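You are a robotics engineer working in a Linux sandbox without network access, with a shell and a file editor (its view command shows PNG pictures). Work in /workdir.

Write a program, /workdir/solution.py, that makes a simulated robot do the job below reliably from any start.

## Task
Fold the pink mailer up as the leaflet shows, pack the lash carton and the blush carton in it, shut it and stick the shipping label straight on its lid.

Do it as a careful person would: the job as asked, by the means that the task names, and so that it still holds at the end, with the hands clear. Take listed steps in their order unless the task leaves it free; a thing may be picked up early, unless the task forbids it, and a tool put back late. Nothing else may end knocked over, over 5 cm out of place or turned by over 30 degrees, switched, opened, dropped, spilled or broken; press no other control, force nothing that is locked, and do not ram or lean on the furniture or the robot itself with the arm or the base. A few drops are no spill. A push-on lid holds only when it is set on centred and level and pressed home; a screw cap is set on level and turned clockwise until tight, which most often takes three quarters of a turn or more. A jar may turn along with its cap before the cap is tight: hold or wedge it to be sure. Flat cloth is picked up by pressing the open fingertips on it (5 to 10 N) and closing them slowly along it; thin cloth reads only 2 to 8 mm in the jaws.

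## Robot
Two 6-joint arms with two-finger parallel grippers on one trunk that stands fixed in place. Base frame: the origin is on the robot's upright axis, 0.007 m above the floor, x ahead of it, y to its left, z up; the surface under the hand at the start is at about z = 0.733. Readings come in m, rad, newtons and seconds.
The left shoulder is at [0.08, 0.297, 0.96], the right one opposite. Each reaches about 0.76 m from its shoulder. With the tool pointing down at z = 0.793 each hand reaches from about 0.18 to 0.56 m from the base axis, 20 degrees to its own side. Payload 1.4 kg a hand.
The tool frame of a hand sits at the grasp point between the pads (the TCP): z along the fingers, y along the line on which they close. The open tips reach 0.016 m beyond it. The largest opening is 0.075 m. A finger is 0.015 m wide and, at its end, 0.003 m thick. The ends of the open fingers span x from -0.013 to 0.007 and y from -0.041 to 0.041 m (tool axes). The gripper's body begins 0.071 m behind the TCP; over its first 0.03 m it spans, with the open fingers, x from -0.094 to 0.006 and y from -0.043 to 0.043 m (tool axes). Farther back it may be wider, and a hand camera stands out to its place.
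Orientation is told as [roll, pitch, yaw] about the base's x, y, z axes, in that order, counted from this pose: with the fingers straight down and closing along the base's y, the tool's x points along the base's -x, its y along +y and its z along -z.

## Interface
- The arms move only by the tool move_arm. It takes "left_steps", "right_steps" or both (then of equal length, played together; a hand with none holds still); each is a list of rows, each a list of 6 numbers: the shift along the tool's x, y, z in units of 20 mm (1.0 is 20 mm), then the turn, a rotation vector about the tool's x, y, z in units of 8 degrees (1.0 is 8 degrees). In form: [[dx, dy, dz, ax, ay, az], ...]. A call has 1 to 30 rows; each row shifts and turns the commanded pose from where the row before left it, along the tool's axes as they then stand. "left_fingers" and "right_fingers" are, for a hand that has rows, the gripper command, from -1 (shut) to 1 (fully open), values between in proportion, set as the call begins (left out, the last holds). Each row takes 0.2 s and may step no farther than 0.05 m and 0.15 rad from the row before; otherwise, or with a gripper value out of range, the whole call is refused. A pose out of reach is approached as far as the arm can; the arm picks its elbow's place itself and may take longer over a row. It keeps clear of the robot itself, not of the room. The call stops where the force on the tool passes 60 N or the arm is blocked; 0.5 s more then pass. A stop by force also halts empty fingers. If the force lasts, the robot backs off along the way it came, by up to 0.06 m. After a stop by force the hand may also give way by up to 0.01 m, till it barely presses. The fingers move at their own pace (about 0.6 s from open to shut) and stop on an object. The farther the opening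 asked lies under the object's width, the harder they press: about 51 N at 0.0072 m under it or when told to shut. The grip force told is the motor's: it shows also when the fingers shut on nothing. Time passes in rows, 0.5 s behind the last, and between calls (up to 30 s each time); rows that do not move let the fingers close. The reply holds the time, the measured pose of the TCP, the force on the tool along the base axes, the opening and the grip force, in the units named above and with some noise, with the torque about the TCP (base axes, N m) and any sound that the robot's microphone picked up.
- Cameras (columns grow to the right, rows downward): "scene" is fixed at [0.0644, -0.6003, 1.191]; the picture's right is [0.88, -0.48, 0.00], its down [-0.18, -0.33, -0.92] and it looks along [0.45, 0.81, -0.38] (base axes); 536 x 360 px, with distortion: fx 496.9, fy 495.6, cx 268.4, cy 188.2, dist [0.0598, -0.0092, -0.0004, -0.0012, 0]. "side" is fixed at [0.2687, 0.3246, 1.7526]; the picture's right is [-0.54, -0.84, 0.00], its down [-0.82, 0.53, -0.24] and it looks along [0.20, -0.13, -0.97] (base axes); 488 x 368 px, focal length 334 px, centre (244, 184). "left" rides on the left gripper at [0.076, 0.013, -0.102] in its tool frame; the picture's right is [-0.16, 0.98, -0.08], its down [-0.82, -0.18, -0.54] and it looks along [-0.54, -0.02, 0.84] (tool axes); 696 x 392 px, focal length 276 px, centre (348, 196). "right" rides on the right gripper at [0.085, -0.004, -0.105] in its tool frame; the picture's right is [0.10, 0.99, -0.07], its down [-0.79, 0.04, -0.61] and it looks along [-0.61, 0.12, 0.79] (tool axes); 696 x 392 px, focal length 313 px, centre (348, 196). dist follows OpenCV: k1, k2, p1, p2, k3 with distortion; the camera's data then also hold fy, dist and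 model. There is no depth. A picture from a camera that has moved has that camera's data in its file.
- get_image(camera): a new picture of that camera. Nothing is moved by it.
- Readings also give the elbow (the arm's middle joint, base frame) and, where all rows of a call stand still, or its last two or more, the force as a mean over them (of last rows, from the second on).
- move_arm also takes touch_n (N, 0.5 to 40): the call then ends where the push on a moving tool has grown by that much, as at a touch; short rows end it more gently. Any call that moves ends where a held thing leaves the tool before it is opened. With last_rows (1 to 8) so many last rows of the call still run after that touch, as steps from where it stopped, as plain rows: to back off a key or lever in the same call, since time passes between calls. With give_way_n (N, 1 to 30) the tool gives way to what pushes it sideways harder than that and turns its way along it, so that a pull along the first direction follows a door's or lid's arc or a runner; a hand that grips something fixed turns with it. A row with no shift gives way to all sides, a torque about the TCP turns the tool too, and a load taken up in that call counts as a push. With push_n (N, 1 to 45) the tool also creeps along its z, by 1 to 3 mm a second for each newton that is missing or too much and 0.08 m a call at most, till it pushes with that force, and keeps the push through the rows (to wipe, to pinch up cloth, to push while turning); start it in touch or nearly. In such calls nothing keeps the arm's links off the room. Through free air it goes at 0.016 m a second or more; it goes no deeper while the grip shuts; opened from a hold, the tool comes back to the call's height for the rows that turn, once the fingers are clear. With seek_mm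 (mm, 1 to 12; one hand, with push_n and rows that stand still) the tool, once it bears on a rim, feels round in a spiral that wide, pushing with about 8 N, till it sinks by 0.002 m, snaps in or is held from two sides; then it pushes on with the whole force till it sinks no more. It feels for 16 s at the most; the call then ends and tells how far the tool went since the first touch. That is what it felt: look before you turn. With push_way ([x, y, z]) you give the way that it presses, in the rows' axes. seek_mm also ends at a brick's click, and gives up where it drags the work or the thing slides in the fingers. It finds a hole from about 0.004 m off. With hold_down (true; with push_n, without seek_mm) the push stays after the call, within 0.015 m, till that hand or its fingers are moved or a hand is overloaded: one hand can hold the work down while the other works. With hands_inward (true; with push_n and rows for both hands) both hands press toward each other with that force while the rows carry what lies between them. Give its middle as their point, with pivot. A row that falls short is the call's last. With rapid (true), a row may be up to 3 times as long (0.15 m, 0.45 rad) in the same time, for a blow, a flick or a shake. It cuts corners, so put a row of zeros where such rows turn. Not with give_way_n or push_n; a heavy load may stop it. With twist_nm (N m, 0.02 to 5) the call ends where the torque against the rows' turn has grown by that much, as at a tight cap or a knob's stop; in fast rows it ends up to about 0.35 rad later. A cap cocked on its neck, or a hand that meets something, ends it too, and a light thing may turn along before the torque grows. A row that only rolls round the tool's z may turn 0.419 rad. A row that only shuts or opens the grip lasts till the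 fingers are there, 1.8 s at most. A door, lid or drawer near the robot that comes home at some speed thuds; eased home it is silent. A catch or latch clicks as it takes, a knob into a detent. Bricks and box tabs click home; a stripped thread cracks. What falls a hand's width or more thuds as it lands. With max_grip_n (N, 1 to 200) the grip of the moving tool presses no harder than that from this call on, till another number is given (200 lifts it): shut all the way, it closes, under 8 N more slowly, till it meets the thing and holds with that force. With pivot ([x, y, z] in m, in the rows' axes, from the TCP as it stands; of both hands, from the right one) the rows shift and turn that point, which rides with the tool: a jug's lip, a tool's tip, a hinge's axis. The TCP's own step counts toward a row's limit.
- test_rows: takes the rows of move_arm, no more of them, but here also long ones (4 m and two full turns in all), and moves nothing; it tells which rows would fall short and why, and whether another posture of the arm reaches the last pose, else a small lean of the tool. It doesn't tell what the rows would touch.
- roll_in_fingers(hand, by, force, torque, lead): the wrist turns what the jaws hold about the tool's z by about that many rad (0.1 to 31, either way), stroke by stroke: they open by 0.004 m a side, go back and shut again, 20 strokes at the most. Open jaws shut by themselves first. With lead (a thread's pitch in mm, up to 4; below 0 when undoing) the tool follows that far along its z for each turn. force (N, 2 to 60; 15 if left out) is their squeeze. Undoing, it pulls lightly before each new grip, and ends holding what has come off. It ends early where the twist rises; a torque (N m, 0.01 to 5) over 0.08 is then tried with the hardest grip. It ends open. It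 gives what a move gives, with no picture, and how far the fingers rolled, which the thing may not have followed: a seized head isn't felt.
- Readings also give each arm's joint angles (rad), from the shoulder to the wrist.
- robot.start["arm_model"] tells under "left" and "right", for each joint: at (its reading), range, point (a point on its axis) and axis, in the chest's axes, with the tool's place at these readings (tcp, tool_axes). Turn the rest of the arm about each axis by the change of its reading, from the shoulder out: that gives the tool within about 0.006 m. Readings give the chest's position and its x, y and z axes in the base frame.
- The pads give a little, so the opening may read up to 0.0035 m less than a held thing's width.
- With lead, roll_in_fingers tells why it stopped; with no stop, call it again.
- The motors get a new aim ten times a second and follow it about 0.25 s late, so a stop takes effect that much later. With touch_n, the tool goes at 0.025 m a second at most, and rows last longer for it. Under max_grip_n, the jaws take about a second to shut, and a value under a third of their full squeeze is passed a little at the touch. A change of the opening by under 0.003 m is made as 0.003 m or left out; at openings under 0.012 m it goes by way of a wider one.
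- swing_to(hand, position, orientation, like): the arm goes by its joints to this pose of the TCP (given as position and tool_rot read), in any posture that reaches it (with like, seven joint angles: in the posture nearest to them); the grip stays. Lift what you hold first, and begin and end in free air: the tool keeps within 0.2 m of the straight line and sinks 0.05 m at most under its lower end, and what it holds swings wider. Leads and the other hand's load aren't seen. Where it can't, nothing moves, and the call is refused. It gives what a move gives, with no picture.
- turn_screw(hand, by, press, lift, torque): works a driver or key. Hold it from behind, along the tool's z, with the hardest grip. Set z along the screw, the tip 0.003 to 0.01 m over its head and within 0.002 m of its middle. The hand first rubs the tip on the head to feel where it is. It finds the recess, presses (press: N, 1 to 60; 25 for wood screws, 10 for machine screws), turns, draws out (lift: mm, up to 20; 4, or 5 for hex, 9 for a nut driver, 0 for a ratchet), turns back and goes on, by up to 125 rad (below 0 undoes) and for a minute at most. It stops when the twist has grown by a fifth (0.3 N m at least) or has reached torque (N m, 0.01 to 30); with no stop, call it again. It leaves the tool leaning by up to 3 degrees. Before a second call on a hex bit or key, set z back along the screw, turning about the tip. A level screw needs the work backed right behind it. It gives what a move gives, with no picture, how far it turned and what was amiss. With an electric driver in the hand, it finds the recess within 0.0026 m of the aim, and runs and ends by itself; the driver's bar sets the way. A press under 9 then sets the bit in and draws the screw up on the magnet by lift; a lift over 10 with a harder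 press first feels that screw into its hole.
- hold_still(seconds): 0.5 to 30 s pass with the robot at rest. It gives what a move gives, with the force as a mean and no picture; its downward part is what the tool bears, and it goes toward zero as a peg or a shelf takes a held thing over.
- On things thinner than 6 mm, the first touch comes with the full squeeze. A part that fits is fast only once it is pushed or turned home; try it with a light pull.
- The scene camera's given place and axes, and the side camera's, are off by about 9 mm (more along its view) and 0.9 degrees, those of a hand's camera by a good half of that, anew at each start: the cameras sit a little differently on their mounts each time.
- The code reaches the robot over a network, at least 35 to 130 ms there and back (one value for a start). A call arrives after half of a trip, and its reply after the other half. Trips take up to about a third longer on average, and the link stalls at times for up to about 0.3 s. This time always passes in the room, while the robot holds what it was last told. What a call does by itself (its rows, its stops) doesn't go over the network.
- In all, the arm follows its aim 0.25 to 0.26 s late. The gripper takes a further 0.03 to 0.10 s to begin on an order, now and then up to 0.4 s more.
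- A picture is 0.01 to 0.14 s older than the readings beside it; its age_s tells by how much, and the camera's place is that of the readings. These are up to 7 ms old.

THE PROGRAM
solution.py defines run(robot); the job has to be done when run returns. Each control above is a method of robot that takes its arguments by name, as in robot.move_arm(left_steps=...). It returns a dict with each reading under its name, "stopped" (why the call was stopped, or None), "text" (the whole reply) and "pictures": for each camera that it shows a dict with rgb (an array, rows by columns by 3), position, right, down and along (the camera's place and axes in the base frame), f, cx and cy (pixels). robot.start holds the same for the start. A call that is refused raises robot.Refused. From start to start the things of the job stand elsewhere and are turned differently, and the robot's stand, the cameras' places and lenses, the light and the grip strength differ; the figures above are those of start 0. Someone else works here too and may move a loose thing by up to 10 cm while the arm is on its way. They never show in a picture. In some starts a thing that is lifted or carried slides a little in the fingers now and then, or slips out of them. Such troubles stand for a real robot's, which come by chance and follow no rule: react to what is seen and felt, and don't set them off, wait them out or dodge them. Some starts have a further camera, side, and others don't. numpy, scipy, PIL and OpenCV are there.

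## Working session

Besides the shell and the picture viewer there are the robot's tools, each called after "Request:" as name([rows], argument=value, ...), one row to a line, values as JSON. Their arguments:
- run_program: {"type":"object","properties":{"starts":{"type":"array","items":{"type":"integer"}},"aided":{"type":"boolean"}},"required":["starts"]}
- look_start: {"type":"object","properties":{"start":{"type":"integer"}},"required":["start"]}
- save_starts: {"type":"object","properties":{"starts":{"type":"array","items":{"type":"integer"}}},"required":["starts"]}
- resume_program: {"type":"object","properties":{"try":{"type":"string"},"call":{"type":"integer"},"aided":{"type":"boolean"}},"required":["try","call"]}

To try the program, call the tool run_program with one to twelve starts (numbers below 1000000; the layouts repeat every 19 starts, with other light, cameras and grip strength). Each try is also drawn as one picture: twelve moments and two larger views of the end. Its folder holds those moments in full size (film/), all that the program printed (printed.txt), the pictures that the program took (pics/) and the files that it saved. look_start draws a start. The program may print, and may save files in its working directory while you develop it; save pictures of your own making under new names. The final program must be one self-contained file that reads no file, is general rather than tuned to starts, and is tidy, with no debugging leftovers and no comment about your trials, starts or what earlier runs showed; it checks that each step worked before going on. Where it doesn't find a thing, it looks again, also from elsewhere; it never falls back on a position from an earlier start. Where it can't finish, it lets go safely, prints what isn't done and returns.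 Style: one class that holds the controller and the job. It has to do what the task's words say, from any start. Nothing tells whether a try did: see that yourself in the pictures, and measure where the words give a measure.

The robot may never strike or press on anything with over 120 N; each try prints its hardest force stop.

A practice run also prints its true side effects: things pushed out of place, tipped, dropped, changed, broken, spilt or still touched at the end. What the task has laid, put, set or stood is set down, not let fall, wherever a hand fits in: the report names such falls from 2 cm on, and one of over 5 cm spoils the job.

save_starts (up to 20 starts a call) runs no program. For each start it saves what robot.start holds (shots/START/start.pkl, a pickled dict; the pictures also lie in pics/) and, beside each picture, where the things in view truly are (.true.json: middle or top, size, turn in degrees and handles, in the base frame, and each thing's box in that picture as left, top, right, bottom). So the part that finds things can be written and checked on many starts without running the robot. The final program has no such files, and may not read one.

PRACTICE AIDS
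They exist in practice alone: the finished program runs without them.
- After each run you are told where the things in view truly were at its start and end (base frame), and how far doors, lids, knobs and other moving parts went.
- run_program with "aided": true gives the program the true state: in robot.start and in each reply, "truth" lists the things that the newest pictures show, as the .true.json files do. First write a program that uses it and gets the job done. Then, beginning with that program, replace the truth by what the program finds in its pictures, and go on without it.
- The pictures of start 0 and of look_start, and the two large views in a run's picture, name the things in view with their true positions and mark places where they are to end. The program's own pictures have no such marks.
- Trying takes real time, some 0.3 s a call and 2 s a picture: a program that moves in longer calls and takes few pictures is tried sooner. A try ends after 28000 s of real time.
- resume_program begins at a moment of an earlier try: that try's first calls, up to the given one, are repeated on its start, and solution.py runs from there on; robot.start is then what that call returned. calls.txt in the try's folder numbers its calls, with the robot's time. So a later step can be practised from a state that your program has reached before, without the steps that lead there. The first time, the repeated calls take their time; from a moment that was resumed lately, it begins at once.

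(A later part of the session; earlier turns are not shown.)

```bash
cd /workdir && ./last.sh
```

```text
## runs/025_start9
resumed /workdir/runs/023_start9/state_48_up.pkl
[51 60.0] l[-170  1 86] F[-2 3 -2] w30.1 box[-0 -2 2] -0 tilt1 liw=7 low=24 lwt=28 rbe=1 rfe=1 row=1
[52 61.4] deeper l[-170  1 75] F[-0 2 -1] w30.1 box[-0 -2 1] -0 liw=7 low=23 lwt=28 rbe=1 rfe=1
[53 62.8] grip l[-176  2 72] F[-1 1 -0] w2.2 box[ 1 -1 1] -0 liw=6 low=25 lwt=28 rbe=1 rfe=1
[55 67.2] 110 l[-61 1 111] F[-1 3 3] w2.2 box[ 1 -2 0] 1 liw=-8 low=109 lwt=2 rbe=1 rfe=1
[56 69.6] back l[-131  2 108] F[-1 -3 2] w2.2 box[ 1 -1 0] -0 liw=-2 low=66 lwt=12 rbe=1 rfe=1
[57 73.3] open l[-243 -1 84] F[ 3 -7 1] w75.0 box[ 1 -1 0] -0 low=53 lwt=12 rbe=1 rfe=1 rlw=1
[58 75.5] out l[-159 -2 31] F[-1 -0 -0] w0.0 box[ 1 -1 0] -0 low=53 lwt=12 rbe=1 rfe=1
== state 58 x
[59 78.3] 110 l[-80 -6 46] F[-2 1 -0] w0.0 box[ 1 -1 0] -0 low=111 lwt=12 rbe=1 rfe=1
[61 80.6] back l[-144 -1 20] F[ 1 -3 1] w0.0 box[ 1 -1 0] -0 low=56 lwt=12 rbe=1 rfe=1
[62 83.8] 130 l[-65 -6 37] F[-2 3 -1] w0.0 box[ 1 -1 0] -0 low=132 lwt=12 rbe=1 rfe=1
[64 86.5] back l[-143 -2 22] F[ 1 -2 2] w0.0 box[ 1 -1 0] -0 low=65 lwt=12 rbe=1 rfe=1
[65 90.0] 150 l[-59 -5 34] F[-3 -3 4] w0.0 box[ 1 -1 0] -0 low=140 lwt=12 rbe=1 rfe=1
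[67 93.2] back l[-145 -1 20] F[ 2 -4 3] w0.0 box[ 1 -1 0] -0 low=74 lwt=12 rbe=1 rfe=1
[68 96.5] 175 l[-59 -5 31] F[-5 -5 13] w0.0 box[ 1 -1 0] -0 low=141 lwt=12 rbe=1 rfe=1
[70 99.8] back l[-142 -1 22] F[ 2 -3 2] w0.0 box[ 1 -1 0] -0 low=79 lwt=12 rbe=1 rfe=1
[71 103.0] 175 l[-58 -7 31] F[-5 -4 13] w0.0 box[ 1 -1 0] -0 low=142 lwt=12 rbe=1 rfe=1
[73 106.3] back l[-143 -2 21] F[ 3 -6 2] w0.0 box[ 1 -1 0] -0 low=81 lwt=12 rbe=1 rfe=1
[74 109.5] 175 l[-58 -5 31] F[-5 -5 13] w0.0 box[ 1 -1 0] -0 low=142 lwt=12 rbe=1 rfe=1
[75 125.1] held l[-58 -5 31] F[-5 -3 13] w0.0 box[ 1 -1 0] -0 low=141 lwt=12 rbe=1 rfe=1
[76 128.3] back l[-142 -2 22] F[-0 -2 2] w0.0 box[ 1 -1 0] -0 low=84 lwt=12 rbe=1 rfe=1
[77 143.9] rest l[-143 -1 23] F[ 1 -2 -0] w0.0 box[ 1 -1 0] -0 low=84 lwt=12 rbe=1 rfe=1
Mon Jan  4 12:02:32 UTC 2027
```

```bash
cd /workdir
python3 - <<'EOF'
import re
s=open('src/a_head.py').read()
s=s.replace('''OUTLINE = np.r_[HALF_OUTLINE, HALF_OUTLINE[::-1] * [-1, 1], [(-9, -113), (-4, -109), (4, -109), (9, -113)]]
''','''OUTLINE = np.r_[HALF_OUTLINE, HALF_OUTLINE[::-1] * [-1, 1], [(-9, -113), (-4, -109), (4, -109), (9, -113)]]

# Its panels: the one it hangs on, the way from there, how far out its crease lies, and its corners on the blank.
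PANELS = {
    "floor": (None, (0, 0), 0, [(-98.2, -56.5), (98.2, -56.5), (98.2, 56.5), (-98.2, 56.5)]),
    "front": ("floor", (0, -1), 56.5, [(95, -56.5), (-95, -56.5), (-95, -119.4), (95, -119.4)]),
    "back": ("floor", (0, 1), 56.5, [(-95, 56.5), (95, 56.5), (95, 119.4), (-95, 119.4)]),
    "lid": ("back", (0, 1), 119.4, [(-87.2, 119.4), (87.2, 119.4), (87.2, 229.2), (-87.2, 229.2)]),
    "tuck": ("lid", (0, 1), 229.2, [(-82, 229.2), (82, 229.2), (82, 270), (76, 281), (66, 286),
                                    (-66, 286), (-76, 281), (-82, 270)]),
    **{f"{side} {name}": (parent.format(side), (-sign, 0), crease, [(-sign * x, y) for x, y in corners])
       for side, sign in SIDE.items() for name, parent, crease, corners in (
           ("front ear", "front", 95, [(95, -59.5), (95, -117.5), (123, -115.5), (147, -101.5), (147, -62.5)]),
           ("back ear", "back", 95, [(95, 59.5), (95, 117.5), (123, 115.5), (147, 101.5), (147, 62.5)]),
           ("outer", "floor", 98.2, [(98.2, -58), (98.2, 58), (161.3, 58), (161.3, -58)]),
           ("top", "{} outer", 161.3, [(161.3, -53.6), (161.3, 53.6), (168, 53.6), (168, -53.6)]),
           ("inner", "{} top", 168, [(168, -53.6), (168, 53.6), (229, 51.3), (229, -51.3)]),
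           ("wing", "lid", 87.2, [(87.2, 222.5), (87.2, 122), (98, 124.5), (110, 131.5), (121, 142.5),
                                  (131, 155), (140.3, 170), (140.3, 205)]))}}
''')
s=s.replace('''def arm_frames(hand, joints):''','''def folded(angles):
    """For each panel, the pose that takes it from the flat blank to where the creases' angles (degrees) put it."""
    frames = {"floor": BASE}
    for name, (parent, way, crease, _) in PANELS.items():
        if parent:
            rot = from_rotvec(np.array([way[1], -way[0], 0]) * angles.get(name, 0) * DEG)
            hinge = np.array([way[0] * crease, way[1] * crease, CARD / 2])
            frames[name] = frames[parent] @ pose(hinge - rot @ hinge, rot)
    return frames


def arm_frames(hand, joints):''')
open('src/a_head.py','w').write(s)
EOF
python3 - <<'EOF'
import pickle,numpy as np,sys
sys.path.insert(0,'/workdir')
L=pickle.load(open('runs/025_start9/log.pkl','rb'))
print(L[5][1].keys()); print(L[5][2]['text']); print({k:v for k,v in L[5][2].items() if k not in('text','truth')})
import mujoco; print(mujoco.__version__)
import json,glob
for n in range(19):
    T={}
    for f in glob.glob(f'shots/{n}/pics/*.true.json'):
        d=json.load(open(f))
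        for t in (d if isinstance(d,list) else d['things']): T[t['name']]=t
    t=T.get('label feeder'); print(n,t and (t['centre'],t['yaw']),end='; ')
EOF
```

```text
dict_keys(['left_steps', 'left_fingers'])
time: 62.8
left_position: [0.4422, 0.2196, 0.8235]
left_tool_rot: [-0.522, -0.054, -0.038]
left_wrist_force: [0.8, 1.0, -0.3]
left_mean force: [0.49, 1.84, 0.14]
left_torque: [0.15, -0.1, -0.02]
left_gripper_width: 0.0022
left_finger_force: 50.7
left_joint angles: [-0.002, 0.721, 0.0, 1.56, 0.829, 1.047, -0.047]
left_elbow: [0.2541, 0.3002, 1.1579]
right_position: [0.4378, -0.0612, 0.7517]
right_tool_rot: [0.78, -0.081, -0.051]
right_wrist_force: [-1.2, 0.1, 19.5]
right_mean force: [-1.31, -0.15, 18.2]
right_torque: [0.1, 0.21, 0.0]
right_gripper_width: 0.0
right_finger_force: 31.7
right_joint angles: [0.288, 0.887, 0.0, 1.749, 0.122, 0.871, 0.447]
right_elbow: [0.275, -0.2358, 1.127]
left joints allow a turn about the tool's z of: [2.094, -2.094]
chest position: [-0.0001, 0.0, 0.9601]
chest axes: [[1.0, 0.0, 0.0002], [0.0, 1.0, -0.0001], [-0.0002, 0.0001, 1.0]]
{'stopped': None, 'time': 62.8, 'left_position': [0.4422, 0.2196, 0.8235], 'left_tool_rot': [-0.522, -0.054, -0.038], 'left_wrist_force': [0.8, 1.0, -0.3], 'left_mean force': [0.49, 1.84, 0.14], 'left_torque': [0.15, -0.1, -0.02], 'left_gripper_width': 0.0022, 'left_finger_force': 50.7, 'left_joint angles': [-0.002, 0.721, 0.0, 1.56, 0.829, 1.047, -0.047], 'left_elbow': [0.2541, 0.3002, 1.1579], 'right_position': [0.4378, -0.0612, 0.7517], 'right_tool_rot': [0.78, -0.081, -0.051], 'right_wrist_force': [-1.2, 0.1, 19.5], 'right_mean force': [-1.31, -0.15, 18.2], 'right_torque': [0.1, 0.21, 0.0], 'right_gripper_width': 0.0, 'right_finger_force': 31.7, 'right_joint angles': [0.288, 0.887, 0.0, 1.749, 0.122, 0.871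, 0.447], 'right_elbow': [0.275, -0.2358, 1.127], "left joints allow a turn about the tool's z of": [2.094, -2.094], 'chest position': [-0.0001, 0.0, 0.9601], 'chest axes': [[1.0, 0.0, 0.0002], [0.0, 1.0, -0.0001], [-0.0002, 0.0001, 1.0]], 'pictures': {}, 'n': 53}
3.10.0
0 None; 1 None; 2 ([0.463, -0.299, 0.772], -135.0); 3 None; 4 None; 5 None; 6 ([0.317, -0.473, 0.781], -108.0); 7 None; 8 None; 9 ([0.596, -0.234, 0.776], -124.0); 10 None; 11 None; 12 None; 13 None; 14 ([0.555, -0.213, 0.777], -49.0); 15 None; 16 None; 17 None; 18 None; 
```

View /workdir/runs/024_start9/film/00_22s.png

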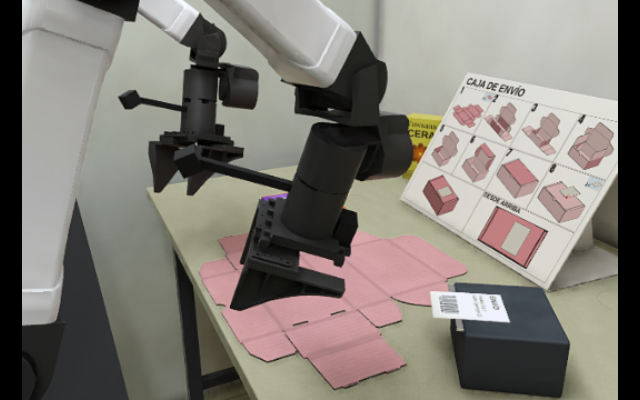

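```bash
cd /workdir && cat > rep.py <<'EOF'
"""my own rough physics model of arms + blank.  python3 rep.py [state-to-load] [key=value ...]"""
import sys,pickle,numpy as np,mujoco,cv2,importlib.util,traceback,json,glob,time,os
from scipy.spatial import ConvexHull
sp=importlib.util.spec_from_file_location('S',os.environ.get('SOL','/workdir/solution.py')); S=importlib.util.module_from_spec(sp); sp.loader.exec_module(S)
D=S.DEG; v=lambda a:' '.join('%.6g'%x for x in np.ravel(a))
def prism(c,z0,z1): c=np.array(c,float); return np.r_[np.c_[c,np.full(len(c),z0)],np.c_[c,np.full(len(c),z1)]]
def box(x0,x1,y0,y1,z0,z1): return prism([(x0,y0),(x1,y0),(x1,y1),(x0,y1)],z0,z1)
def rod(a,b,r,r2=None):
    a,b=np.array(a,float),np.array(b,float); R=S.aimed(b-a,(.3,.5,.8)); t=np.arange(8)*np.pi/4; c=np.c_[np.cos(t),np.sin(t)]@R[:,:2].T
    return np.r_[a+r*c,b+(r2 or r)*c]
SEC=[(16,-6,2),(-1,-14,5),(-21,-34,10.5),(-38,-58,18),(-56,-60,26)]
def finger(s): return [np.array([(x,s*y,z) for z,xb,t in SEC[i:i+2] for x in(xb,6.5) for y in(0,t)]) for i in range(4)]+[box(-95,-58,0,s*12,-56,-42)]
ARM={6:[('slider',box(-94,6,-43,43,-80,-57)),('wrist',rod((-44,0,-80),(-44,0,-195),31)),('cam',box(76,108,-16,16,-131,-99)),('stalk',rod((-14,0,-108),(78,0,-113),6))],
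     3:[('j5',rod((25,0,-74),(95,0,-74),33)),('j4',rod((0,-35,0),(0,35,0),31))],2:[('fore',rod((0,0,40),(225,0,60),42,33))],1:[('upper',rod((0,0,0),(0,0,264),35))]}
def parts(name):
    c=S.PANELS[name][3]
    if name=='floor':
        P=[box(-89,89,-56.5,56.5,0,2.7)]
        for s in(-1,1): P+=[box(s*94,s*98.2,-56.5,56.5,0,2.7)]
        return P
    P=[prism(c,0,2.7)]
    if 'inner' in name: s=np.sign(c[0][0]); P+=[box(s*229,s*231.5,y*19,y*39,0,2.7) for y in(-1,1)]
    return P
def layout(n):
    T={}
    for f in glob.glob(f'/workdir/shots/{n}/pics/*.true.json'):
        d=json.load(open(f))
        for t in (d if isinstance(d,list) else d['things']): T[t['name']]=t
    l=T['shipping label']; y=(l['yaw']+90)*D
    T['label feeder']=dict(centre=np.array(l['centre'])+[.04*np.cos(y),.04*np.sin(y),-.0375],size=[.12,.118,.075],yaw=l['yaw'])
    return T
def draw(polys,eye,at,size=(520,400),f=700):
    """polys: (vertices, colour, simplices)"""
    R=S.aimed(np.array(at,float)-eye,np.cross(np.array(at,float)-eye,(1e-3,0,1))); W,H=size; im=np.full((H,W,3),225,np.uint8); Z=np.zeros((H,W),np.float32); I=np.zeros((H,W),np.int16)
    for k,(V,col) in enumerate(polys):
        L=(V-eye)@R; hull=ConvexHull(L)
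        if L[:,2].min()<20: continue
        P=L[:,:2]/L[:,2:]*f+[W/2,H/2]
        for tri,e in zip(hull.simplices,hull.equations):
            if e[3]<=1e-6: continue
            p=P[tri]; x0,y0=np.maximum(p.min(0).astype(int)-1,0); x1,y1=np.minimum(p.max(0).astype(int)+2,[W,H])
            if x1<=x0 or y1<=y0: continue
            m=np.zeros((y1-y0,x1-x0),np.uint8); cv2.fillConvexPoly(m,np.int32((p-[x0,y0])*16),1,shift=4)
            yy,xx=np.ogrid[y0:y1,x0:x1]; z=np.minimum(-(e[0]*(xx-W/2)/f+e[1]*(yy-H/2)/f+e[2])/e[3],1/L[tri,2].min()); m=(m>0)&(z>Z[y0:y1,x0:x1])
            Z[y0:y1,x0:x1][m]=z[m]; I[y0:y1,x0:x1][m]=k+1; im[y0:y1,x0:x1][m]=np.array(col)*(.65+.35*(e[:3]@[-.4,-.6,-.69]))
    e=(I!=np.roll(I,1,0))|(I!=np.roll(I,1,1)); im[e]=im[e]*.55
    return im
def colour(n): return (200,130,90) if n.startswith('L.') else (90,170,110) if n.startswith('R.') else (120,120,120) if 'feeder' in n else (40,140,250) if 'carton' in n else (120,200,250) if 'ear' in n or 'wing' in n else (190,160,250)
VIEWS=dict(f=(0,-650,420),l=(-700,-60,260),r=(700,-60,260),b=(60,750,300),t=(0,-30,850),bl=(-450,450,450),fl=(-420,-480,400),F=(0,-750,60),L=(-750,0,60),R=(750,0,60),B=(0,750,60))
def views(polys,B,which,zoom=1,at=(0,20,60)): return np.hstack([draw(polys,S.carry(B,VIEWS[w]),S.carry(B,at),(440,360),750*zoom) for w in which.split()])
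class Rep:
    class Refused(Exception): pass
    def __init__(s,n=9,mu=.9,mut=.45,muc=.45,crease=1.,seed=0,err=0.,x=None,y=None,yaw=None,**k):
        T=s.T=layout(int(n)); m=T['pink mailer']; s.z=z=m['foot_top_z'][0]; meshes=[]; s.verts=[]; s.rng=np.random.default_rng(int(seed))
        if x is not None: m['centre']=[x/1e3,y/1e3,0]; m['yaw']=yaw
        def g(name,V,cls,extra=''):
            meshes.append(f'<mesh name="m{len(meshes)}" vertex="{v(np.array(V)/1e3)}"/>'); s.verts.append((f'{name}#{len(meshes)}',np.array(V,float)))
            return f'<geom name="{name}#{len(meshes)}" type="mesh" mesh="m{len(meshes)-1}" class="{cls}" {extra}/>'
        def panel(name,origin):
            par,way,cr,c=S.PANELS[name]; h=np.array([way[0]*cr,way[1]*cr,1.35]) if par else np.zeros(3)
            head=f'<body name="{name}" pos="{v((h-origin)/1e3)}"><joint name="{name}" axis="{way[1]} {-way[0]} 0" range="-0.6 2.443" damping="0.004" armature="2e-5" frictionloss="0.004" solreflimit="0.004 1"/>' if par else f'<body name="floor" pos="{v(m["centre"][:2])} {z}" euler="0 0 {m["yaw"]*D}"><freejoint/>'
            return head+''.join(g(name,P-h,'card') for P in parts(name))+''.join(panel(k,h) for k in S.PANELS if S.PANELS[k][0]==name)+'</body>'
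        W=panel('floor',0); act=''; eq=''
        for h,sg in S.SIDE.items():
            H=h[0].upper()+'.'; p=np.array([60,300*sg,960.])
            for i in range(6):
                W+=f'<body pos="{v(p/1e3)}" gravcomp="1"><inertial pos="{v(S.LINKS[i]/2e3)}" mass="{[.2,1.4,1,.45,.4,.7][i]}" diaginertia=".001 .001 .001"/><joint name="{h}{i}" axis="{v(np.eye(3)[S.AXES[i]])}" armature="{[.03,.002][i>2]}" damping="{[6,6,5,1.5,.7,.5][i]}" frictionloss="{[.35,.35,.35,.08,.04,.04][i]}"/>'+''.join(g(H+a,V,'arm') for a,V in ARM.get(i,[])); p=S.LINKS[i]
                act+=f'<position joint="{h}{i}" kp="{S.STIFFNESS[i]/1e3}"/>'
            W+=f'<body name="{h}" pos="{v(p/1e3)}" xyaxes="-1 0 0 0 1 0">'+''.join(g(H+a,V,'arm') for a,V in ARM[6])
            for q in(-1,1):
                W+=f'<body name="{h}f{q}" gravcomp="1"><inertial pos="0 0 -.03" mass=".07" diaginertia="3e-5 3e-5 3e-5"/><joint name="{h}f{q}" type="slide" axis="0 {q} 0" range="0 .0375" damping="300" armature="1" solreflimit="0.004 1"/>'+''.join(g(H+['tip','fing','fin','fin','fin'][i],V,'pad') for i,V in enumerate(finger(q)))+'</body>'
                act+=f'<position joint="{h}f{q}" kp="14000" forcerange="-51 51"/>'
            eq+=f'<equality><joint joint1="{h}f1" joint2="{h}f-1" solref="0.004 1"/></equality><contact><exclude body1="{h}f1" body2="{h}f-1"/></contact>'
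            W+='</body>'*7
        for nm in('lash carton','blush carton','label feeder'):
            t=T[nm]; a=np.array(t['size'])*500
            W+=f'<body name="{nm}" pos="{v(t["centre"])}" euler="0 0 {t["yaw"]*D}">'+('<freejoint/>' if 'carton' in nm else '')+g(nm,box(-a[0],a[0],-a[1],a[1],-a[2],a[2]),'card','density="400"')+'</body>'
        X=f'''<mujoco><compiler angle="radian"/><option timestep="0.002" integrator="implicitfast" cone="elliptic" impratio="10" iterations="30" tolerance="1e-6"/><default><geom solref="0.004 1" solimp="0.98 0.998 0.0005"/>
        <default class="card"><geom density="170" friction="{muc}"/></default><default class="arm"><geom mass="0" friction=".6" priority="2"/></default><default class="pad"><geom mass="0" friction="{mu}" priority="2"/></default></default>
        <asset>{"".join(meshes)}</asset><worldbody><geom name="table#" type="plane" size="2 2 1" pos="0 0 {z}" friction="{mut}" priority="1"/>{W}</worldbody><actuator>{act}</actuator>{eq}</mujoco>'''
        s.m=m=mujoco.MjModel.from_xml_string(X); s.d=d=mujoco.MjData(m); s.names=[k for k in S.PANELS if k!='floor']
        s.j=np.array([m.joint(k).id for k in s.names]); s.q=m.jnt_qposadr[s.j]; s.peak=np.full(len(s.j),13*D); s.relax=np.zeros(len(s.j)); s.rest=np.zeros(len(s.j))
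        s.My=crease*np.array([{'front':190,'back':190,'lid':174,'tuck':164,'ear':58,'outer':114,'top':107,'inner':107,'wing':100}[k.split()[-1]] for k in s.names])*.00172
        s.aim={h:S.pose((300,200*sg,z*1e3+200),S.DOWN) for h,sg in S.SIDE.items()}; s.grip={h:75. for h in S.SIDE}; s.cmd={}
        s.qa={h:m.joint(h+'0').qposadr[0] for h in S.SIDE}; s.touch={}; s.film=[]
        for i,h in enumerate(S.SIDE):
            s.cmd[h]=S.arm_joints(h,s.aim[h])[0]; d.qpos[s.qa[h]:][:8]=d.ctrl[8*i:8*i+8]=np.r_[s.cmd[h],.0375,.0375]
        s.gn=[m.geom(i).name.split('#')[0] for i in range(m.ngeom)]; s.play(.2); s.start=s.reply(); s.start['time']=0
        s.start['pictures']=pickle.load(open(f'/workdir/shots/{int(n)}/start.pkl','rb'))['pictures']
    KEYS=('peak','relax','rest','aim','grip','cmd')
    def state(s): return pickle.dumps((s.d.qpos,s.d.ctrl,s.d.time,s.m.actuator_forcerange,[getattr(s,k) for k in s.KEYS]))
    def load(s,b):
        s.d.qpos[:],s.d.ctrl[:],s.d.time,s.m.actuator_forcerange[:],r=pickle.loads(b); s.__dict__.update(zip(s.KEYS,r)); s.play(.02)
    def play(s,t,to=None):
        m,d=s.m,s.d; n=int(round(t/.02)); a=dict(s.cmd); f=np.zeros(6)
        for k in range(n):
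            for i,h in enumerate(S.SIDE):
                if to and h in to: s.cmd[h]=a[h]+(to[h]-a[h])*(k+1)/n
                d.ctrl[8*i:8*i+6]+=(s.cmd[h]-d.ctrl[8*i:8*i+6])*.2; d.ctrl[8*i+6:8*i+8]+=np.clip((s.grip[h] if s.grip[h]>.01 else -5)/2e3-d.ctrl[8*i+6],-.00125,.00125)
            q=d.qpos[s.q]; s.peak=np.maximum(s.peak,q); s.relax+=(q>s.peak-.1)*(q>1)*(1-s.relax)*.02/4
            s.rest=(s.peak-13*D)*(.54+.1*s.relax); m.qpos_spring[s.q]=s.rest; m.jnt_stiffness[s.j]=s.My*(1-.25*(1-np.exp(-(s.peak-13*D)/.5)))/(s.peak-(s.peak-13*D)*.54)
            mujoco.mj_step(m,d,10)
            if k%5==4:
                for i in range(d.ncon):
                    a1,b1=sorted(s.gn[x] for x in d.contact.geom[i])
                    if a1[1]=='.': mujoco.mj_contactForce(m,d,i,f); key=a1+'>'+b1; s.touch[key]=max(s.touch.get(key,0),f[0])
    def frame(s,name): b=s.d.body(name); return S.pose(b.xpos*1e3,b.xmat.reshape(3,3))
    def reply(s,text=''):
        d=s.d; r=dict(stopped=None,text=text,time=round(d.time,1),pictures={})
        for i,h in enumerate(S.SIDE):
            q=d.qpos[s.qa[h]:][:8]; F=S.arm_frames(h,q[:6]); r[h+'_position']=F[6][:3,3]/1e3; r[h+'_tool_rot']=S.Rotation.from_matrix(F[6][:3,:3]@S.DOWN).as_euler('xyz')
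            J=np.c_[S.joint_torques(F,F[6][:3,3],np.eye(3))/1e3,[f[:3,a] for f,a in zip(F,S.AXES)]]; w=-np.linalg.lstsq(J,d.actuator_force[8*i:8*i+6],rcond=1e-2)[0]
            r[h+'_wrist_force']=w[:3]; r[h+'_torque']=w[3:]; r[h+'_gripper_width']=max(0,q[6]+q[7]); r[h+'_finger_force']=-d.actuator_force[8*i+6]
        def thing(n,F,p=(0,0,0)): return dict(name=n,centre=S.carry(F,p)/1e3,yaw=S.yaw_of(F)/D,tilt=round(np.arccos(min(1,F[2,2]))/D),size=s.T[n]['size'])
        r['truth']=[thing('pink mailer',s.frame('floor'),(0,0,1.35))]+[thing(n,s.frame(n)) for n in('lash carton','blush carton','label feeder')]+[s.T['shipping label']]+[dict(name=S.TRUE_NAME[k],now=a/D) for k,a in zip(s.names,d.qpos[s.q])]
        return r
    def move_arm(s,max_grip_n=None,**k):
        hs=[h for h in S.SIDE if h+'_steps' in k]
        for h in hs:
            if h+'_fingers' in k: s.grip[h]=(k[h+'_fingers']+1)*37.5
            if max_grip_n: i=8*(h=='right')+6; s.m.actuator_forcerange[i:i+2,0]=-min(51,max_grip_n); s.m.dof_damping[s.m.jnt_dofadr[s.m.actuator_trnid[i:i+2,0]]]=min(300,20*max_grip_n)
        for rows in zip(*[k[h+'_steps'] for h in hs]):
            for h,row in zip(hs,rows): s.aim[h]=s.aim[h]@S.nudge(np.array(row)*([20]*3+[8*D]*3))
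            to={h:S.arm_joints(h,s.aim[h])[0] for h in hs}
            for h in hs:
                if S.body_gap(S.arm_frames(h,to[h]))<0: s.touch[h+' GUARD']=99
            s.play(.2,to)
        s.play(.5); return s.reply()
    def hold_still(s,seconds): s.play(seconds); return s.reply()
    def get_image(s,camera): return dict(text='',pictures={camera:s.start['pictures'][camera]})
    def snap(s,which='bl',zoom=1,at=(0,20,60),tag=''):
        P=[(S.carry(s.frame(int(s.m.geom(n).bodyid[0])),V),colour(n)) for n,V in s.verts if 'upper' not in n]; F=s.frame('floor')
        for w in which.split():
            im=views(P,S.level_pose(*F[:3,3],S.yaw_of(F)),w,zoom,at); cv2.putText(im,f'{s.d.time:.0f}s {w} {tag}',(4,16),0,.5,(0,0,0)); s.film.append(im)
def sheet(F,name,cols=3):
    F=F+[F[0]*0]*(-len(F)%cols if len(F)>cols else 0); cv2.imwrite(name,np.vstack([np.hstack(F[i:i+cols]) for i in range(0,len(F),cols)]))
def trial(tag=None,**o):
    rep=Rep(**o); R=S.Rec(rep); j=S.MailerJob(R); R.job=j; R.rep=rep; R.opt=o
    if tag: b,d=pickle.load(open(f'/workdir/st/{tag}.pkl','rb')); rep.load(b); j.__dict__.update(d); R.upd(rep.reply())
    else: j.box=S.true_box(R.T); j.table=j.box[2,3]; j.gauge=np.eye(4); tag='cal'
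    if o.get('err'):
        for h in S.SIDE: j.errors[h][9:12]=rep.rng.normal(0,o['err'],3)
    try: S.experiment(j,tag)
    except Exception: print(traceback.format_exc()[-500:])
    return rep,j
if __name__=='__main__':
    o={a.split('=')[0]:float(a.split('=')[1]) for a in sys.argv[1:] if '=' in a}; t=time.time()
    rep,j=trial(*[a for a in sys.argv[1:] if '=' not in a],**o); print('took %.0f s'%(time.time()-t))
    if rep.film: sheet(rep.film,'/workdir/v/rep.png')
EOF
mkdir -p st
python3 - <<'EOF'
s=open('/workdir/dev/devlib.py').read()
s=s.replace("s.r=robot; s.start","s.rep=None; s.opt={}; s.r=robot; s.start")
s=s.replace("if q.get('pictures'): q","if q.get('pictures') and not s.rep: q")
s=s.replace("def short(n)","""TRUE_NAME={k:'pink mailer '+{'front':'front wall','back':'back wall','tuck':'tuck flap'}.get(k,k).replace('outer','outer wall').replace('inner','inner wall').replace('top','wall top').replace('wing','lid wing') for k in PANELS if k!='floor'}
def true_angles(T): return {k:T[n]['now'] for k,n in TRUE_NAME.items() if n in T}
def snap(j,*a,**k):
    if j.robot.rep: j.robot.rep.snap(*a,**k)
def short(n)""")
s=s.replace("""    dprint(s.replace""","""    if R.rep: s+=' | '+' '.join(f'{k}:{f:.0f}'.replace(' ','_') for k,f in R.rep.touch.items() if f>.3); R.rep.touch={}
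    dprint(s.replace""")
s=s.replace("abs(t['now'])>.9","abs(t['now'])>2.5")
s=s.replace("""    pickle.dump((j.robot.n,tag,d)""","""    if j.robot.rep: return j.robot.opt.get('nokeep') or pickle.dump((j.robot.rep.state(),d),open(f'/workdir/st/{tag}.pkl','wb'))
    pickle.dump((j.robot.n,tag,d)""")
open('/workdir/dev/devlib.py','w').write(s)
EOF
cat > dev/e8.py <<'EOF'
def experiment(j,tag):
    P=lambda p,R,F=(0,0,0):spot(j.box,p,R,F)
    RR=aimed((-1,.1,-1.5),(0,-1,0))
    j.move(fingers={'right':0},right=[P((95,0,60),RR),P((95,0,10),RR)],left=[j.hover('left',380,280,150)])
    j.move(right=[P((95,0,4),RR),P((95,0,4),RR,(0,0,-18))]); status(j,'',"right")
    w=25
    def edge(x,z,lean,f=0,fz=0):
        R=aimed((np.tan(lean*DEG),0,-1),(0,-1,0)); c=R[:,1]*np.sign(R[0,1])
        return P(np.array((x-229,0,z))+c*w/2,R,(f,0,-fz))
    def go(*ps,tag='',**k): j.move(left=list(ps),speed=100,**k); status(j,tag,'left')
    for lean,f in ((15,5),(5,3)):
        j.move(fingers={'left':w},left=[edge(-6,50,lean),edge(-6,8,lean)]); j.settle('left'); j.look('left')
        go(edge(-6,0,lean,0,4)); go(edge(-3,0,lean,3,4),edge(0,0,lean,f+3,3),tag='in')
        go(edge(0,4,lean,f,0),edge(0,12,lean+5,f),edge(1,22,lean+10,f),tag='up'); snap(j,'B')
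        go(edge(1,22,45,f),tag='lean')
        go(edge(1,22,62,f),tag='lean')
        go(edge(22,8,60,1),tag='under'); snap(j,'B'); j.look('scene')
        go(edge(22,12,60,1),tag='under'); w=0
        go(*[edge(22,12,60,0)]*3,fingers={'left':0},tag='pinch'); snap(j,'bl'); w=25
        go(edge(22,12,60,0),edge(-20,12,55,0),fingers={'left':w},tag='out'); j.box=j.gauge@true_box(j.robot.T)
EOF
./build.sh dev/e8.py && python3 rep.py
```

```text
Traceback (most recent call last):
  File "/workdir/rep.py", line 148, in <module>
    rep,j=trial(*[a for a in sys.argv[1:] if '=' not in a],**o); print('took %.0f s'%(time.time()-t))
          ~~~~~^^^^^^^^^^^^^^^^^^^^^^^^^^^^^^^^^^^^^^^^^^^^^^^^
  File "/workdir/rep.py", line 140, in trial
    else: j.box=S.true_box(R.T); j.table=j.box[2,3]; j.gauge=np.eye(4); tag='cal'
                ~~~~~~~~~~^^^^^
  File "/workdir/solution.py", line 584, in true_box
    if a and b: d=np.array(a['pivot'])-b['pivot']; y=np.arctan2(d[1],d[0])
                           ~^^^^^^^^^
KeyError: 'pivot'
```

```bash
cd /workdir && sed -i "s/        if a and b: d=np.array(a\['pivot'\])/        if a and b and 'pivot' in a: d=np.array(a['pivot'])/" dev/devlib.py && ./build.sh dev/e8.py && python3 rep.py
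```

```text
[2 4.0] r[182 59 5] F[ 9 -7 33] w0.0 box[-6 3 0] 1 | L.j5>L.wrist:219200 R.j5>R.wrist:187396 R.tip>right_inner:31
[8 8.5] l[-249 16  3] F[19 1 5] w25.1 box[-15 3 0] 1 | R.tip>right_inner:32 L.j5>L.wrist:140713 R.j5>R.wrist:139480 L.tip>left_inner:4
[9 9.4] in l[-235 16  3] F[15 1 4] w24.9 box[-15 3 0] 1 | L.tip>left_inner:8 R.tip>right_inner:31 L.j5>L.wrist:140683 R.j5>R.wrist:139397
[10 10.5] up l[-261  5 13] F[19 -0 -0] w25.0 box[-15 3 1] 1 | L.tip>left_inner:2 R.tip>right_inner:30 L.j5>L.wrist:140673 R.j5>R.wrist:139442
[11 11.6] lean l[-301 -11  3] F[21 4 5] w25.1 box[-15 3 -0] 1 | R.tip>right_inner:29 L.j5>L.wrist:140776 R.j5>R.wrist:139437 R.tip>table:53 L.tip>table:4
[12 12.7] lean l[-320 -33  6] F[19 9 12] w25.3 box[-15 3 -0] 1 | R.tip>table:29 L.j5>L.wrist:140536 R.j5>R.wrist:139456 L.tip>table:72
[13 13.6] under l[-320 -31  5] F[14 5 22] w24.5 box[-15 3 0] 1 | R.tip>table:30 L.j5>L.wrist:140639 R.j5>R.wrist:139458 L.tip>table:45
[15 14.3] under l[-320 -30  5] F[15 4 20] w24.7 box[-15 3 -0] 1 | L.tip>table:39 R.tip>table:29 L.j5>L.wrist:140593 R.j5>R.wrist:139388
[16 15.4] pinch l[-317 -18  2] F[21 7 22] w0.0 box[-15 3 0] 1 | L.tip>table:43 R.tip>table:30 L.j5>L.wrist:140688 R.j5>R.wrist:139477
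[17 16.7] out l[-332 -25  5] F[24 7 12] w25.3 box[-15 3 -0] 1 | L.tip>table:26 R.tip>table:28 L.j5>L.wrist:140718 R.j5>R.wrist:139455
[23 21.8] l[-218 13  3] F[18 -1 6] w25.0 box[3 0 0] -0 | L.tip>table:23 R.tip>table:29 L.j5>L.wrist:140747 R.j5>R.wrist:139480 L.tip>left_inner:8
[24 22.7] in l[-206 13  3] F[15 -1 4] w25.0 box[16 0 -0] -0 | R.tip>table:30 L.tip>left_inner:8 L.j5>L.wrist:140627 R.j5>R.wrist:139377
[25 23.8] up l[-236  7 17] F[18 -0 -1] w25.0 box[17 -0 0] -0 | R.tip>table:28 L.tip>left_inner:1 L.j5>L.wrist:140734 R.j5>R.wrist:139482
[26 25.3] lean l[-300 -15  3] F[22 5 6] w25.1 box[17 -0 0] -0 | R.tip>table:28 L.j5>L.wrist:140581 R.j5>R.wrist:139461 L.tip>table:22
[27 26.4] lean l[-319 -38  6] F[17 10 11] w25.4 box[17 -0 0] -0 | R.tip>table:28 L.j5>L.wrist:140724 R.j5>R.wrist:139471 L.tip>table:51
[28 27.3] under l[-319 -38  6] F[11 6 21] w24.4 box[17 -0 -0] -0 | R.tip>table:28 L.j5>L.wrist:140724 R.j5>R.wrist:139446 L.tip>table:33
[30 28.0] under l[-319 -36  5] F[12 5 19] w24.5 box[17 -0 0] -0 | L.tip>table:24 R.tip>table:28 L.j5>L.wrist:139653 R.j5>R.wrist:139435
[31 29.1] pinch l[-316 -25  2] F[19 8 21] w0.0 box[17 -0 0] -0 | L.tip>table:37 R.tip>table:28 L.j5>L.wrist:140575 R.j5>R.wrist:139440
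[32 30.4] out l[-328 -32  6] F[22 7 12] w25.2 box[17 -0 0] -0 | L.tip>table:43 R.tip>table:28 L.j5>L.wrist:140696 R.j5>R.wrist:139460
took 3 s
```

```bash
cd /workdir && python3 - <<'EOF'
s=open('rep.py').read()
s=s.replace("""            return f'<geom name=""","""            if name[1]=='.': extra='contype="2" conaffinity="5"' if name[0]=='L' else 'contype="4" conaffinity="3"'
            return f'<geom name=""")
open('rep.py','w').write(s)
EOF
python3 rep.py
```

```text
[2 4.0] r[96 1 4] F[ 0 0 18] w0.0 box[-0 -0 -0] -0 | R.tip>floor:18
[6 7.1] l[-224  0  4] F[0 1 5] w24.9 box[-0 -0 -0] -0 | R.tip>floor:18 L.tip>table:5
[7 8.0] in l[-217  1  4] F[-8 1 4] w25.4 box[ 0 -0 0] -0 | L.tip>table:4 R.tip>floor:18 L.tip>left_inner:7
[8 9.1] up l[-216 -0 25] F[-4 -1 -1] w25.3 box[ 0 -0 0] 0 liw=3 low=4 lwt=4 | L.tip>table:2 R.tip>floor:19 L.tip>left_inner:5
[9 10.2] lean l[-218 -0 31] F[-2 -3 1] w25.2 box[ 0 -0 0] 0 liw=4 low=5 lwt=4 | R.tip>floor:18 L.tip>left_inner:5
[10 11.3] lean l[-221 -0 33] F[-1 -4 1] w25.1 box[ 0 -0 0] 0 liw=4 low=5 lwt=4 | R.tip>floor:18 L.tip>left_inner:5
[11 12.2] under l[-221  0 12] F[-10 2 1] w25.2 box[ 1 -0 -0] 0 | R.tip>floor:18 L.tip>left_inner:7 L.tip>table:4
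[13 12.9] under l[-221  0 13] F[-9 2 -1] w25.3 box[ 1 -0 -0] 0 | L.tip>table:1 R.tip>floor:18 L.tip>left_inner:7
[14 14.0] pinch l[-227  2  7] F[-5 -3 2] w0.0 box[ 1 0 -0] -0 | R.tip>floor:19 L.tip>left_inner:28 L.slider>lash_carton:3
[15 15.3] out l[-241 -0 22] F[ 2 -3 1] w25.0 box[ 1 0 -0] -0 | R.tip>floor:19 L.tip>left_inner:5
[19 19.0] l[-224  0  2] F[-1 1 5] w25.0 box[-0 0 0] -0 | R.tip>floor:18 L.tip>left_inner:3
[20 19.9] in l[-216  1  1] F[-6 0 4] w25.4 box[ 0 -0 -0] -0 | R.tip>floor:18 L.tip>left_inner:6
[21 21.0] up l[-216  0 22] F[-2 -0 -1] w25.2 box[ 0 -0 1] 0 tilt1 liw=3 low=4 lwt=3 | R.tip>floor:19 L.tip>left_inner:4
[22 22.5] lean l[-218 -0 30] F[-1 -3 0] w25.2 box[ 0 -0 1] 0 tilt1 liw=3 low=4 lwt=3 | R.tip>floor:20 L.tip>left_inner:3
[23 23.6] lean l[-221 -1 32] F[ 0 -4 1] w25.1 box[ 0 -0 1] 0 tilt1 liw=3 low=4 lwt=3 | R.tip>floor:19 L.tip>left_inner:3
[24 24.5] under l[-222 -0 12] F[-11 2 1] w25.2 box[ 0 -0 0] 0 | R.tip>floor:19 L.tip>left_inner:7 L.tip>table:2
[26 25.2] under l[-221  0 12] F[-10 3 -1] w25.3 box[ 0 -0 0] 0 | L.tip>table:1 R.tip>floor:19 L.tip>left_inner:7
[27 26.3] pinch l[-227  1  5] F[-6 -3 2] w0.0 box[ 1 0 -0] -0 | R.tip>floor:20 L.tip>left_inner:27 L.slider>lash_carton:1
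[28 27.6] out l[-240 -0 22] F[ 2 -3 1] w25.0 box[ 1 0 -0] -0 | R.tip>floor:19 L.tip>left_inner:11
took 4 s
```

View /workdir/v/rep.png

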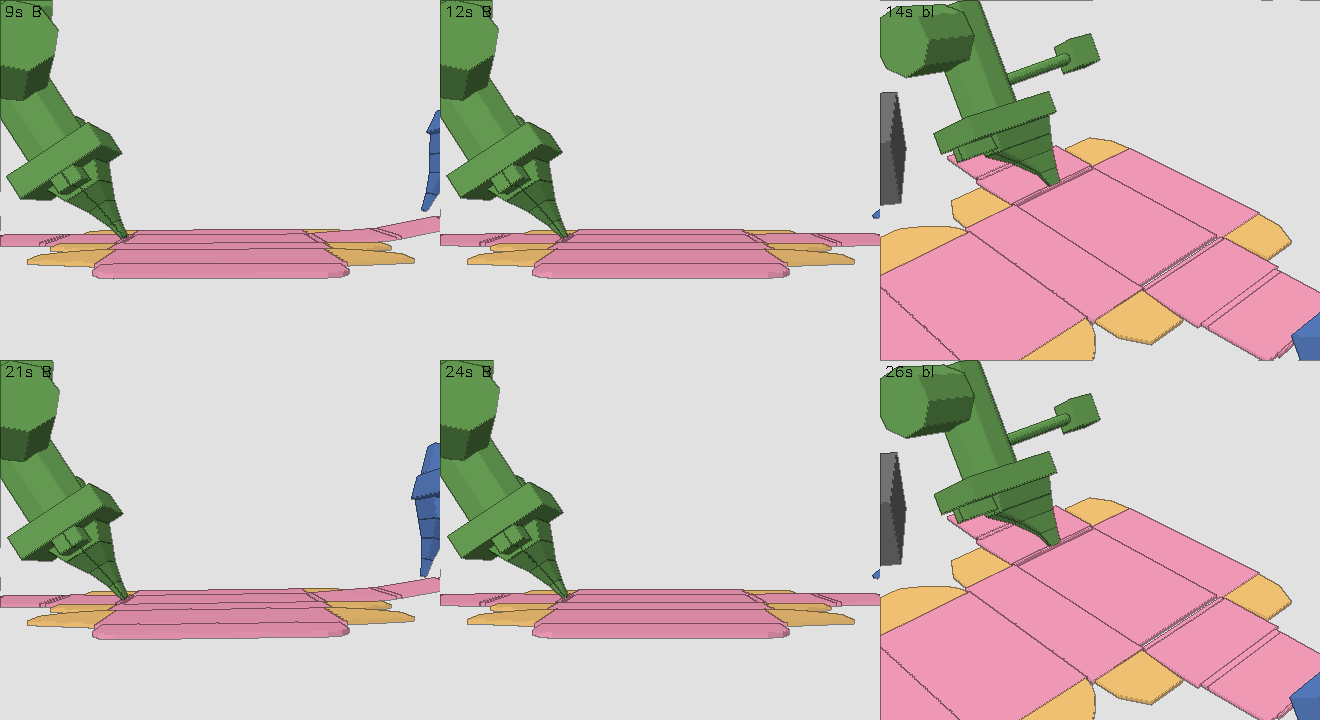

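```bash
cd /workdir && cat > dev/e8.py <<'EOF'
def experiment(j,tag):
    O=j.robot.opt
    P=lambda p,R,F=(0,0,0):spot(j.box,p,R,F)
    def at(panel,a,place,rot,push=(0,0,0),finger=0):
        f=folded({panel:a})[panel]
        return spot(j.box,carry(f,place)-finger*rot[:,1],rot,f[:3,:3]@np.array(push,float))
    def go(*ps,tag='',**k): j.move(left=list(ps),**{'speed':100,**k}); status(j,tag,'left')
    RR=aimed((-.4,0.1,-1),(1,0,0)); x=-30; w=25
    lean=lambda a: aimed((0,np.sin(a*DEG),-np.cos(a*DEG)),(-1,0,0))
    fg=-w/2*np.sign(lean(0)[1,1])
    E=lambda a,l,out=0,up=0,f=0,ft=0,g=1: at('front',a,(x,-119.4-out,up),lean(l),(0,f,ft),fg*g)
    L=O.get('L',15); F=O.get('F',12)
    j.move(fingers={'right':0,'left':w},right=[P((x+10,35,60),RR),P((x+10,35,10),RR)],left=[E(0,L,6,80),E(0,L,6,10)])
    j.move(right=[P((x+10,35,4),RR),P((x+10,35,4),RR,(0,0,-35))]); status(j,'',"right"); j.settle('left')
    go(E(0,L,6,0,0,-4)); go(E(0,L,2,0,3,-4),E(0,L,0,0,F+2,-4),tag='in'); snap(j,'fl')
    for a in (0,6,12,20,30,40): go(E(a,L,0,1,F,min(5,a*.4)),tag=a)
    go(E(40,L,0,1,3,3),E(30,L,20),E(3,25,10,2),tag='free'); j.look('scene'); j.box=j.gauge@true_box(j.robot.T)
    H=lambda a,f=3,ft=5: E(a,25,-10*np.sin((a+25)*DEG),-10*np.cos((a+25)*DEG),f,ft)
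    go(H(12,0,0),H(12,3,0),H(20,4,2),H(35,3,4),tag='hook'); snap(j,'l')
    go(H(50,2),H(65,0),E(65,25,-18,0,1,5),tag='hook')
    go(E(65,25,-18,1.3,0,5,.6),E(65,25,-18,1.3,0,5,0),E(65,25,-18,1.3,0,5,0),fingers={'left':0},tag='pinch'); snap(j,'fl'); j.look('scene')
    def G(a,l=None,g=0,down=5):
        p=E(a,90-a if l is None else l,-18,1.3,g=g); return p[0],np.array([0,0,-down])
    go(G(75),G(90),tag=90)
    j.move(right=[P((x+10,35,4),RR),P((x+10,35,30),RR),P((180,0,130),RR)]); status(j,'alone','left')
    go(G(100),G(110),G(118),tag=118); snap(j,'l'); keep(j,'f118')
    go(G(121,-28,.4,6),G(124,-26,1,8),G(132,-20,1,8),G(142,-15,1,9),fingers={'left':w},tag=140); snap(j,'l')
    j.note(j.robot.hold_still(seconds=4)); status(j,'held','left')
    go(G(130,-15,1,4),G(115,-15,1,1),G(100,-10,1,0),G(80,10,0,0),tag='back'); snap(j,'l'); j.look('scene'); keep(j,'front')
EOF
./build.sh dev/e8.py && python3 rep.py
```

```text
[2 6.0] r[-19 36 5] F[-0 0 36] w0.0 box[ 0 0 -0] -0 | R.tip>floor:34
[3 6.7] l[ -30 -116  4] F[ 0 -0 6] w25.0 box[ 0 0 -0] -0 | R.tip>floor:35 L.tip>table:5
[4 7.8] in l[ -29 -107  4] F[ -1 -15 4] w25.8 box[ 0 0 -0] -0 | L.tip>table:6 R.tip>floor:35 L.tip>front:10
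[5 8.5] 0 l[ -29 -107  4] F[ -0 -12 -1] w25.8 box[ 0 0 -0] -0 | L.tip>table:3 R.tip>floor:35 L.tip>front:6
[6 9.2] 6 l[ -29 -106 10] F[ -0 -12 -2] w25.8 box[ 0 0 -0] -0 fw=5 | R.tip>floor:35 L.tip>front:6
[7 9.9] 12 l[ -29 -105 16] F[ 0 -13 -4] w25.9 box[ 0 0 -0] -0 fw=11 | R.tip>floor:35 L.tip>front:6
[8 10.6] 20 l[ -29 -103 23] F[ 0 -13 -3] w25.9 box[ 0 1 -0] -0 fw=17 | R.tip>floor:35 L.tip>front:6
[9 11.3] 30 l[ -29 -100 33] F[ 0 -13 -1] w25.8 box[-0 1 -0] -0 fw=26 | R.tip>floor:35 L.tip>front:5
[10 12.0] 40 l[-30 -95 39] F[ 0 -12 1] w25.7 box[-0 1 -0] -0 fw=33 | R.tip>floor:35 L.tip>front:5
[11 13.7] free l[ -30 -117 12] F[0 1 1] w25.0 box[ 0 1 -0] -0 fw=11 | R.tip>floor:36 L.tip>front:5 L.j5>R.fore:2
[13 15.0] hook l[-29 -97 30] F[ 0 -7 -2] w25.4 box[0 0 0] -0 fw=29 | R.tip>floor:36 L.tip>front:6
[14 16.1] hook l[-29 -64 54] F[-2 -8 3] w25.3 box[ 0 0 -0] -0 fw=70 | R.tip>floor:36 L.tip>front:7
[15 17.2] pinch l[-29 -78 48] F[-0 -8 4] w2.3 box[ 0 0 -0] -0 fw=65 | R.tip>floor:35 L.tip>front:28
[17 19.1] 90 l[-30 -64 51] F[ -8 -32 1] w3.2 box[-0 -0 -0] -0 fw=81 | R.tip>floor:35 L.tip>front:56 L.j5>R.fore:65 L.j4>R.fore:56
[18 22.6] alone l[-25 -48 50] F[0 2 5] w2.3 box[ 1 10 -0] 1 fw=88 | R.tip>floor:19 L.tip>front:67 L.j5>R.fore:46 L.j4>R.fore:59 L.j5>R.wrist:118 L.slider>R.slider:1
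              ~~~~~~^^^^^^^^^^^^^^^^^^^^^^^^^^^^^^^^^^^
  File "/workdir/solution.py", line 363, in move
    stops[hand] += [self.command(hand, between(start, tip, i / count), load + (push - load) * i / count)
                    ~~~~~~~~~~~~^^^^^^^^^^^^^^^^^^^^^^^^^^^^^^^^^^^^^^^^^^^^^^^^^^^^^^^^^^^^^^^^^^^^^^^^
  File "/workdir/solution.py", line 346, in command
    raise RuntimeError(f"the {hand} hand can't reach {tip[:3, 3].round()}")
RuntimeError: the left hand can't reach [401.  67. 781.]

took 3 s
```

```bash
cd /workdir && cat > des.py <<'EOF'
from lib import *
import itertools
def F(h,sp): q,m=arm_joints(h,sp[0]@pose(-TIP)); return arm_frames(h,q),m
def card_gap(balls,B,angles,skip=()):
    g=999; fr=folded(angles)
    for n,(_,_,_,c) in PANELS.items():
        if n in skip: continue
        c=np.array(c); lo,hi=c.min(0),c.max(0)
        g=min(g,block_gap(balls,B@fr[n]@pose((*(lo+hi)/2,1.35)),(*(hi-lo)/2,1.35)))
    return g
def own(h,sp,z=740):
    f,m=F(h,sp); b=arm_balls(f)
    return b,m/DEG,body_gap(f),(b[6:,2]-b[6:,3]).min()-z
def dirn(lean,az): return np.array([np.sin(lean*DEG)*np.cos(az*DEG),np.sin(lean*DEG)*np.sin(az*DEG),-np.cos(lean*DEG)])
def BX(x,y,d): return level_pose(x,y,740,(d-90)*DEG)
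EOF
cat > /tmp/a.py <<'EOF'
import sys; sys.path.insert(0,'/workdir')
from des import *
res=[]
Bs=[BX(440,30,0),BX(420,60,-20),BX(420,0,20)]
def Lpath(B,x):
    out=[]
    for a,l,p in((0,15,0),(40,15,0),(65,25,20),(100,10,25),(140,0,25)):
        R=aimed((np.tan(p*DEG),np.sin(l*DEG),-np.cos(l*DEG)),(-1,0,0)); o=own('left',spot(B,carry(folded({'front':a})['front'],(x,-110,0))+[0,12,0],R)); out.append(o[0]); print(np.round(o[1:]),end='')
    print(); return np.concatenate(out)
Ls=[Lpath(B,-30) for B in Bs]
for dx,lean,az,cam in itertools.product((0,25,50),(25,35,45,52),(150,165,180,195,210),(-120,-90,-60,-30,0,30)):
    m=[]
    for B,L in zip(Bs,Ls):
        b,r,bg,t=own('right',spot(B,(-30+dx,42,4),aimed(dirn(lean,az),dirn(90,cam)))); m.append((ball_gap(b,L),r*2,bg,t*2))
    res.append((np.min(m),dx,lean,az,cam,np.min(m,0).round()))
for dx in(0,25,50):
    for r in sorted([r for r in res if r[1]==dx],key=lambda r:-r[0])[:4]: print(r[1:])
EOF
python3 /tmp/a.py
```

```text
[63. 90. 25.][ 60. 101.  59.][ 44. 104.  79.][ 62. 159.  88.][ 54. 205.  72.]
[42. 76. 25.][47. 87. 59.][ 35. 100.  79.][ 34. 155.  88.][ 33. 198.  72.]
[50. 75. 25.][44. 88. 59.][57. 81. 79.][ 62. 130.  88.][ 68. 173.  72.]
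(0, 52, 180, -30, array([ 20.,  35., 186.,  24.]))
(0, 45, 180, -60, array([ 14.,  20., 174.,  56.]))
(0, 52, 165, -60, array([ 13.,  82., 153.,  45.]))
(0, 52, 180, -60, array([ 13.,  21., 172.,  39.]))
(25, 52, 165, -60, array([ 32.,  79., 145.,  45.]))
(25, 52, 180, -30, array([ 29.,  33., 178.,  24.]))
(25, 45, 165, -60, array([ 23.,  80., 149.,  64.]))
(25, 45, 180, -60, array([ 23.,  20., 166.,  56.]))
(50, 52, 165, -60, array([ 45.,  77., 136.,  45.]))
(50, 45, 165, -60, array([ 39.,  78., 140.,  64.]))
(50, 35, 165, -60, array([ 29.,  65., 149.,  69.]))
(50, 52, 180, -30, array([ 33.,  30., 169.,  24.]))
```

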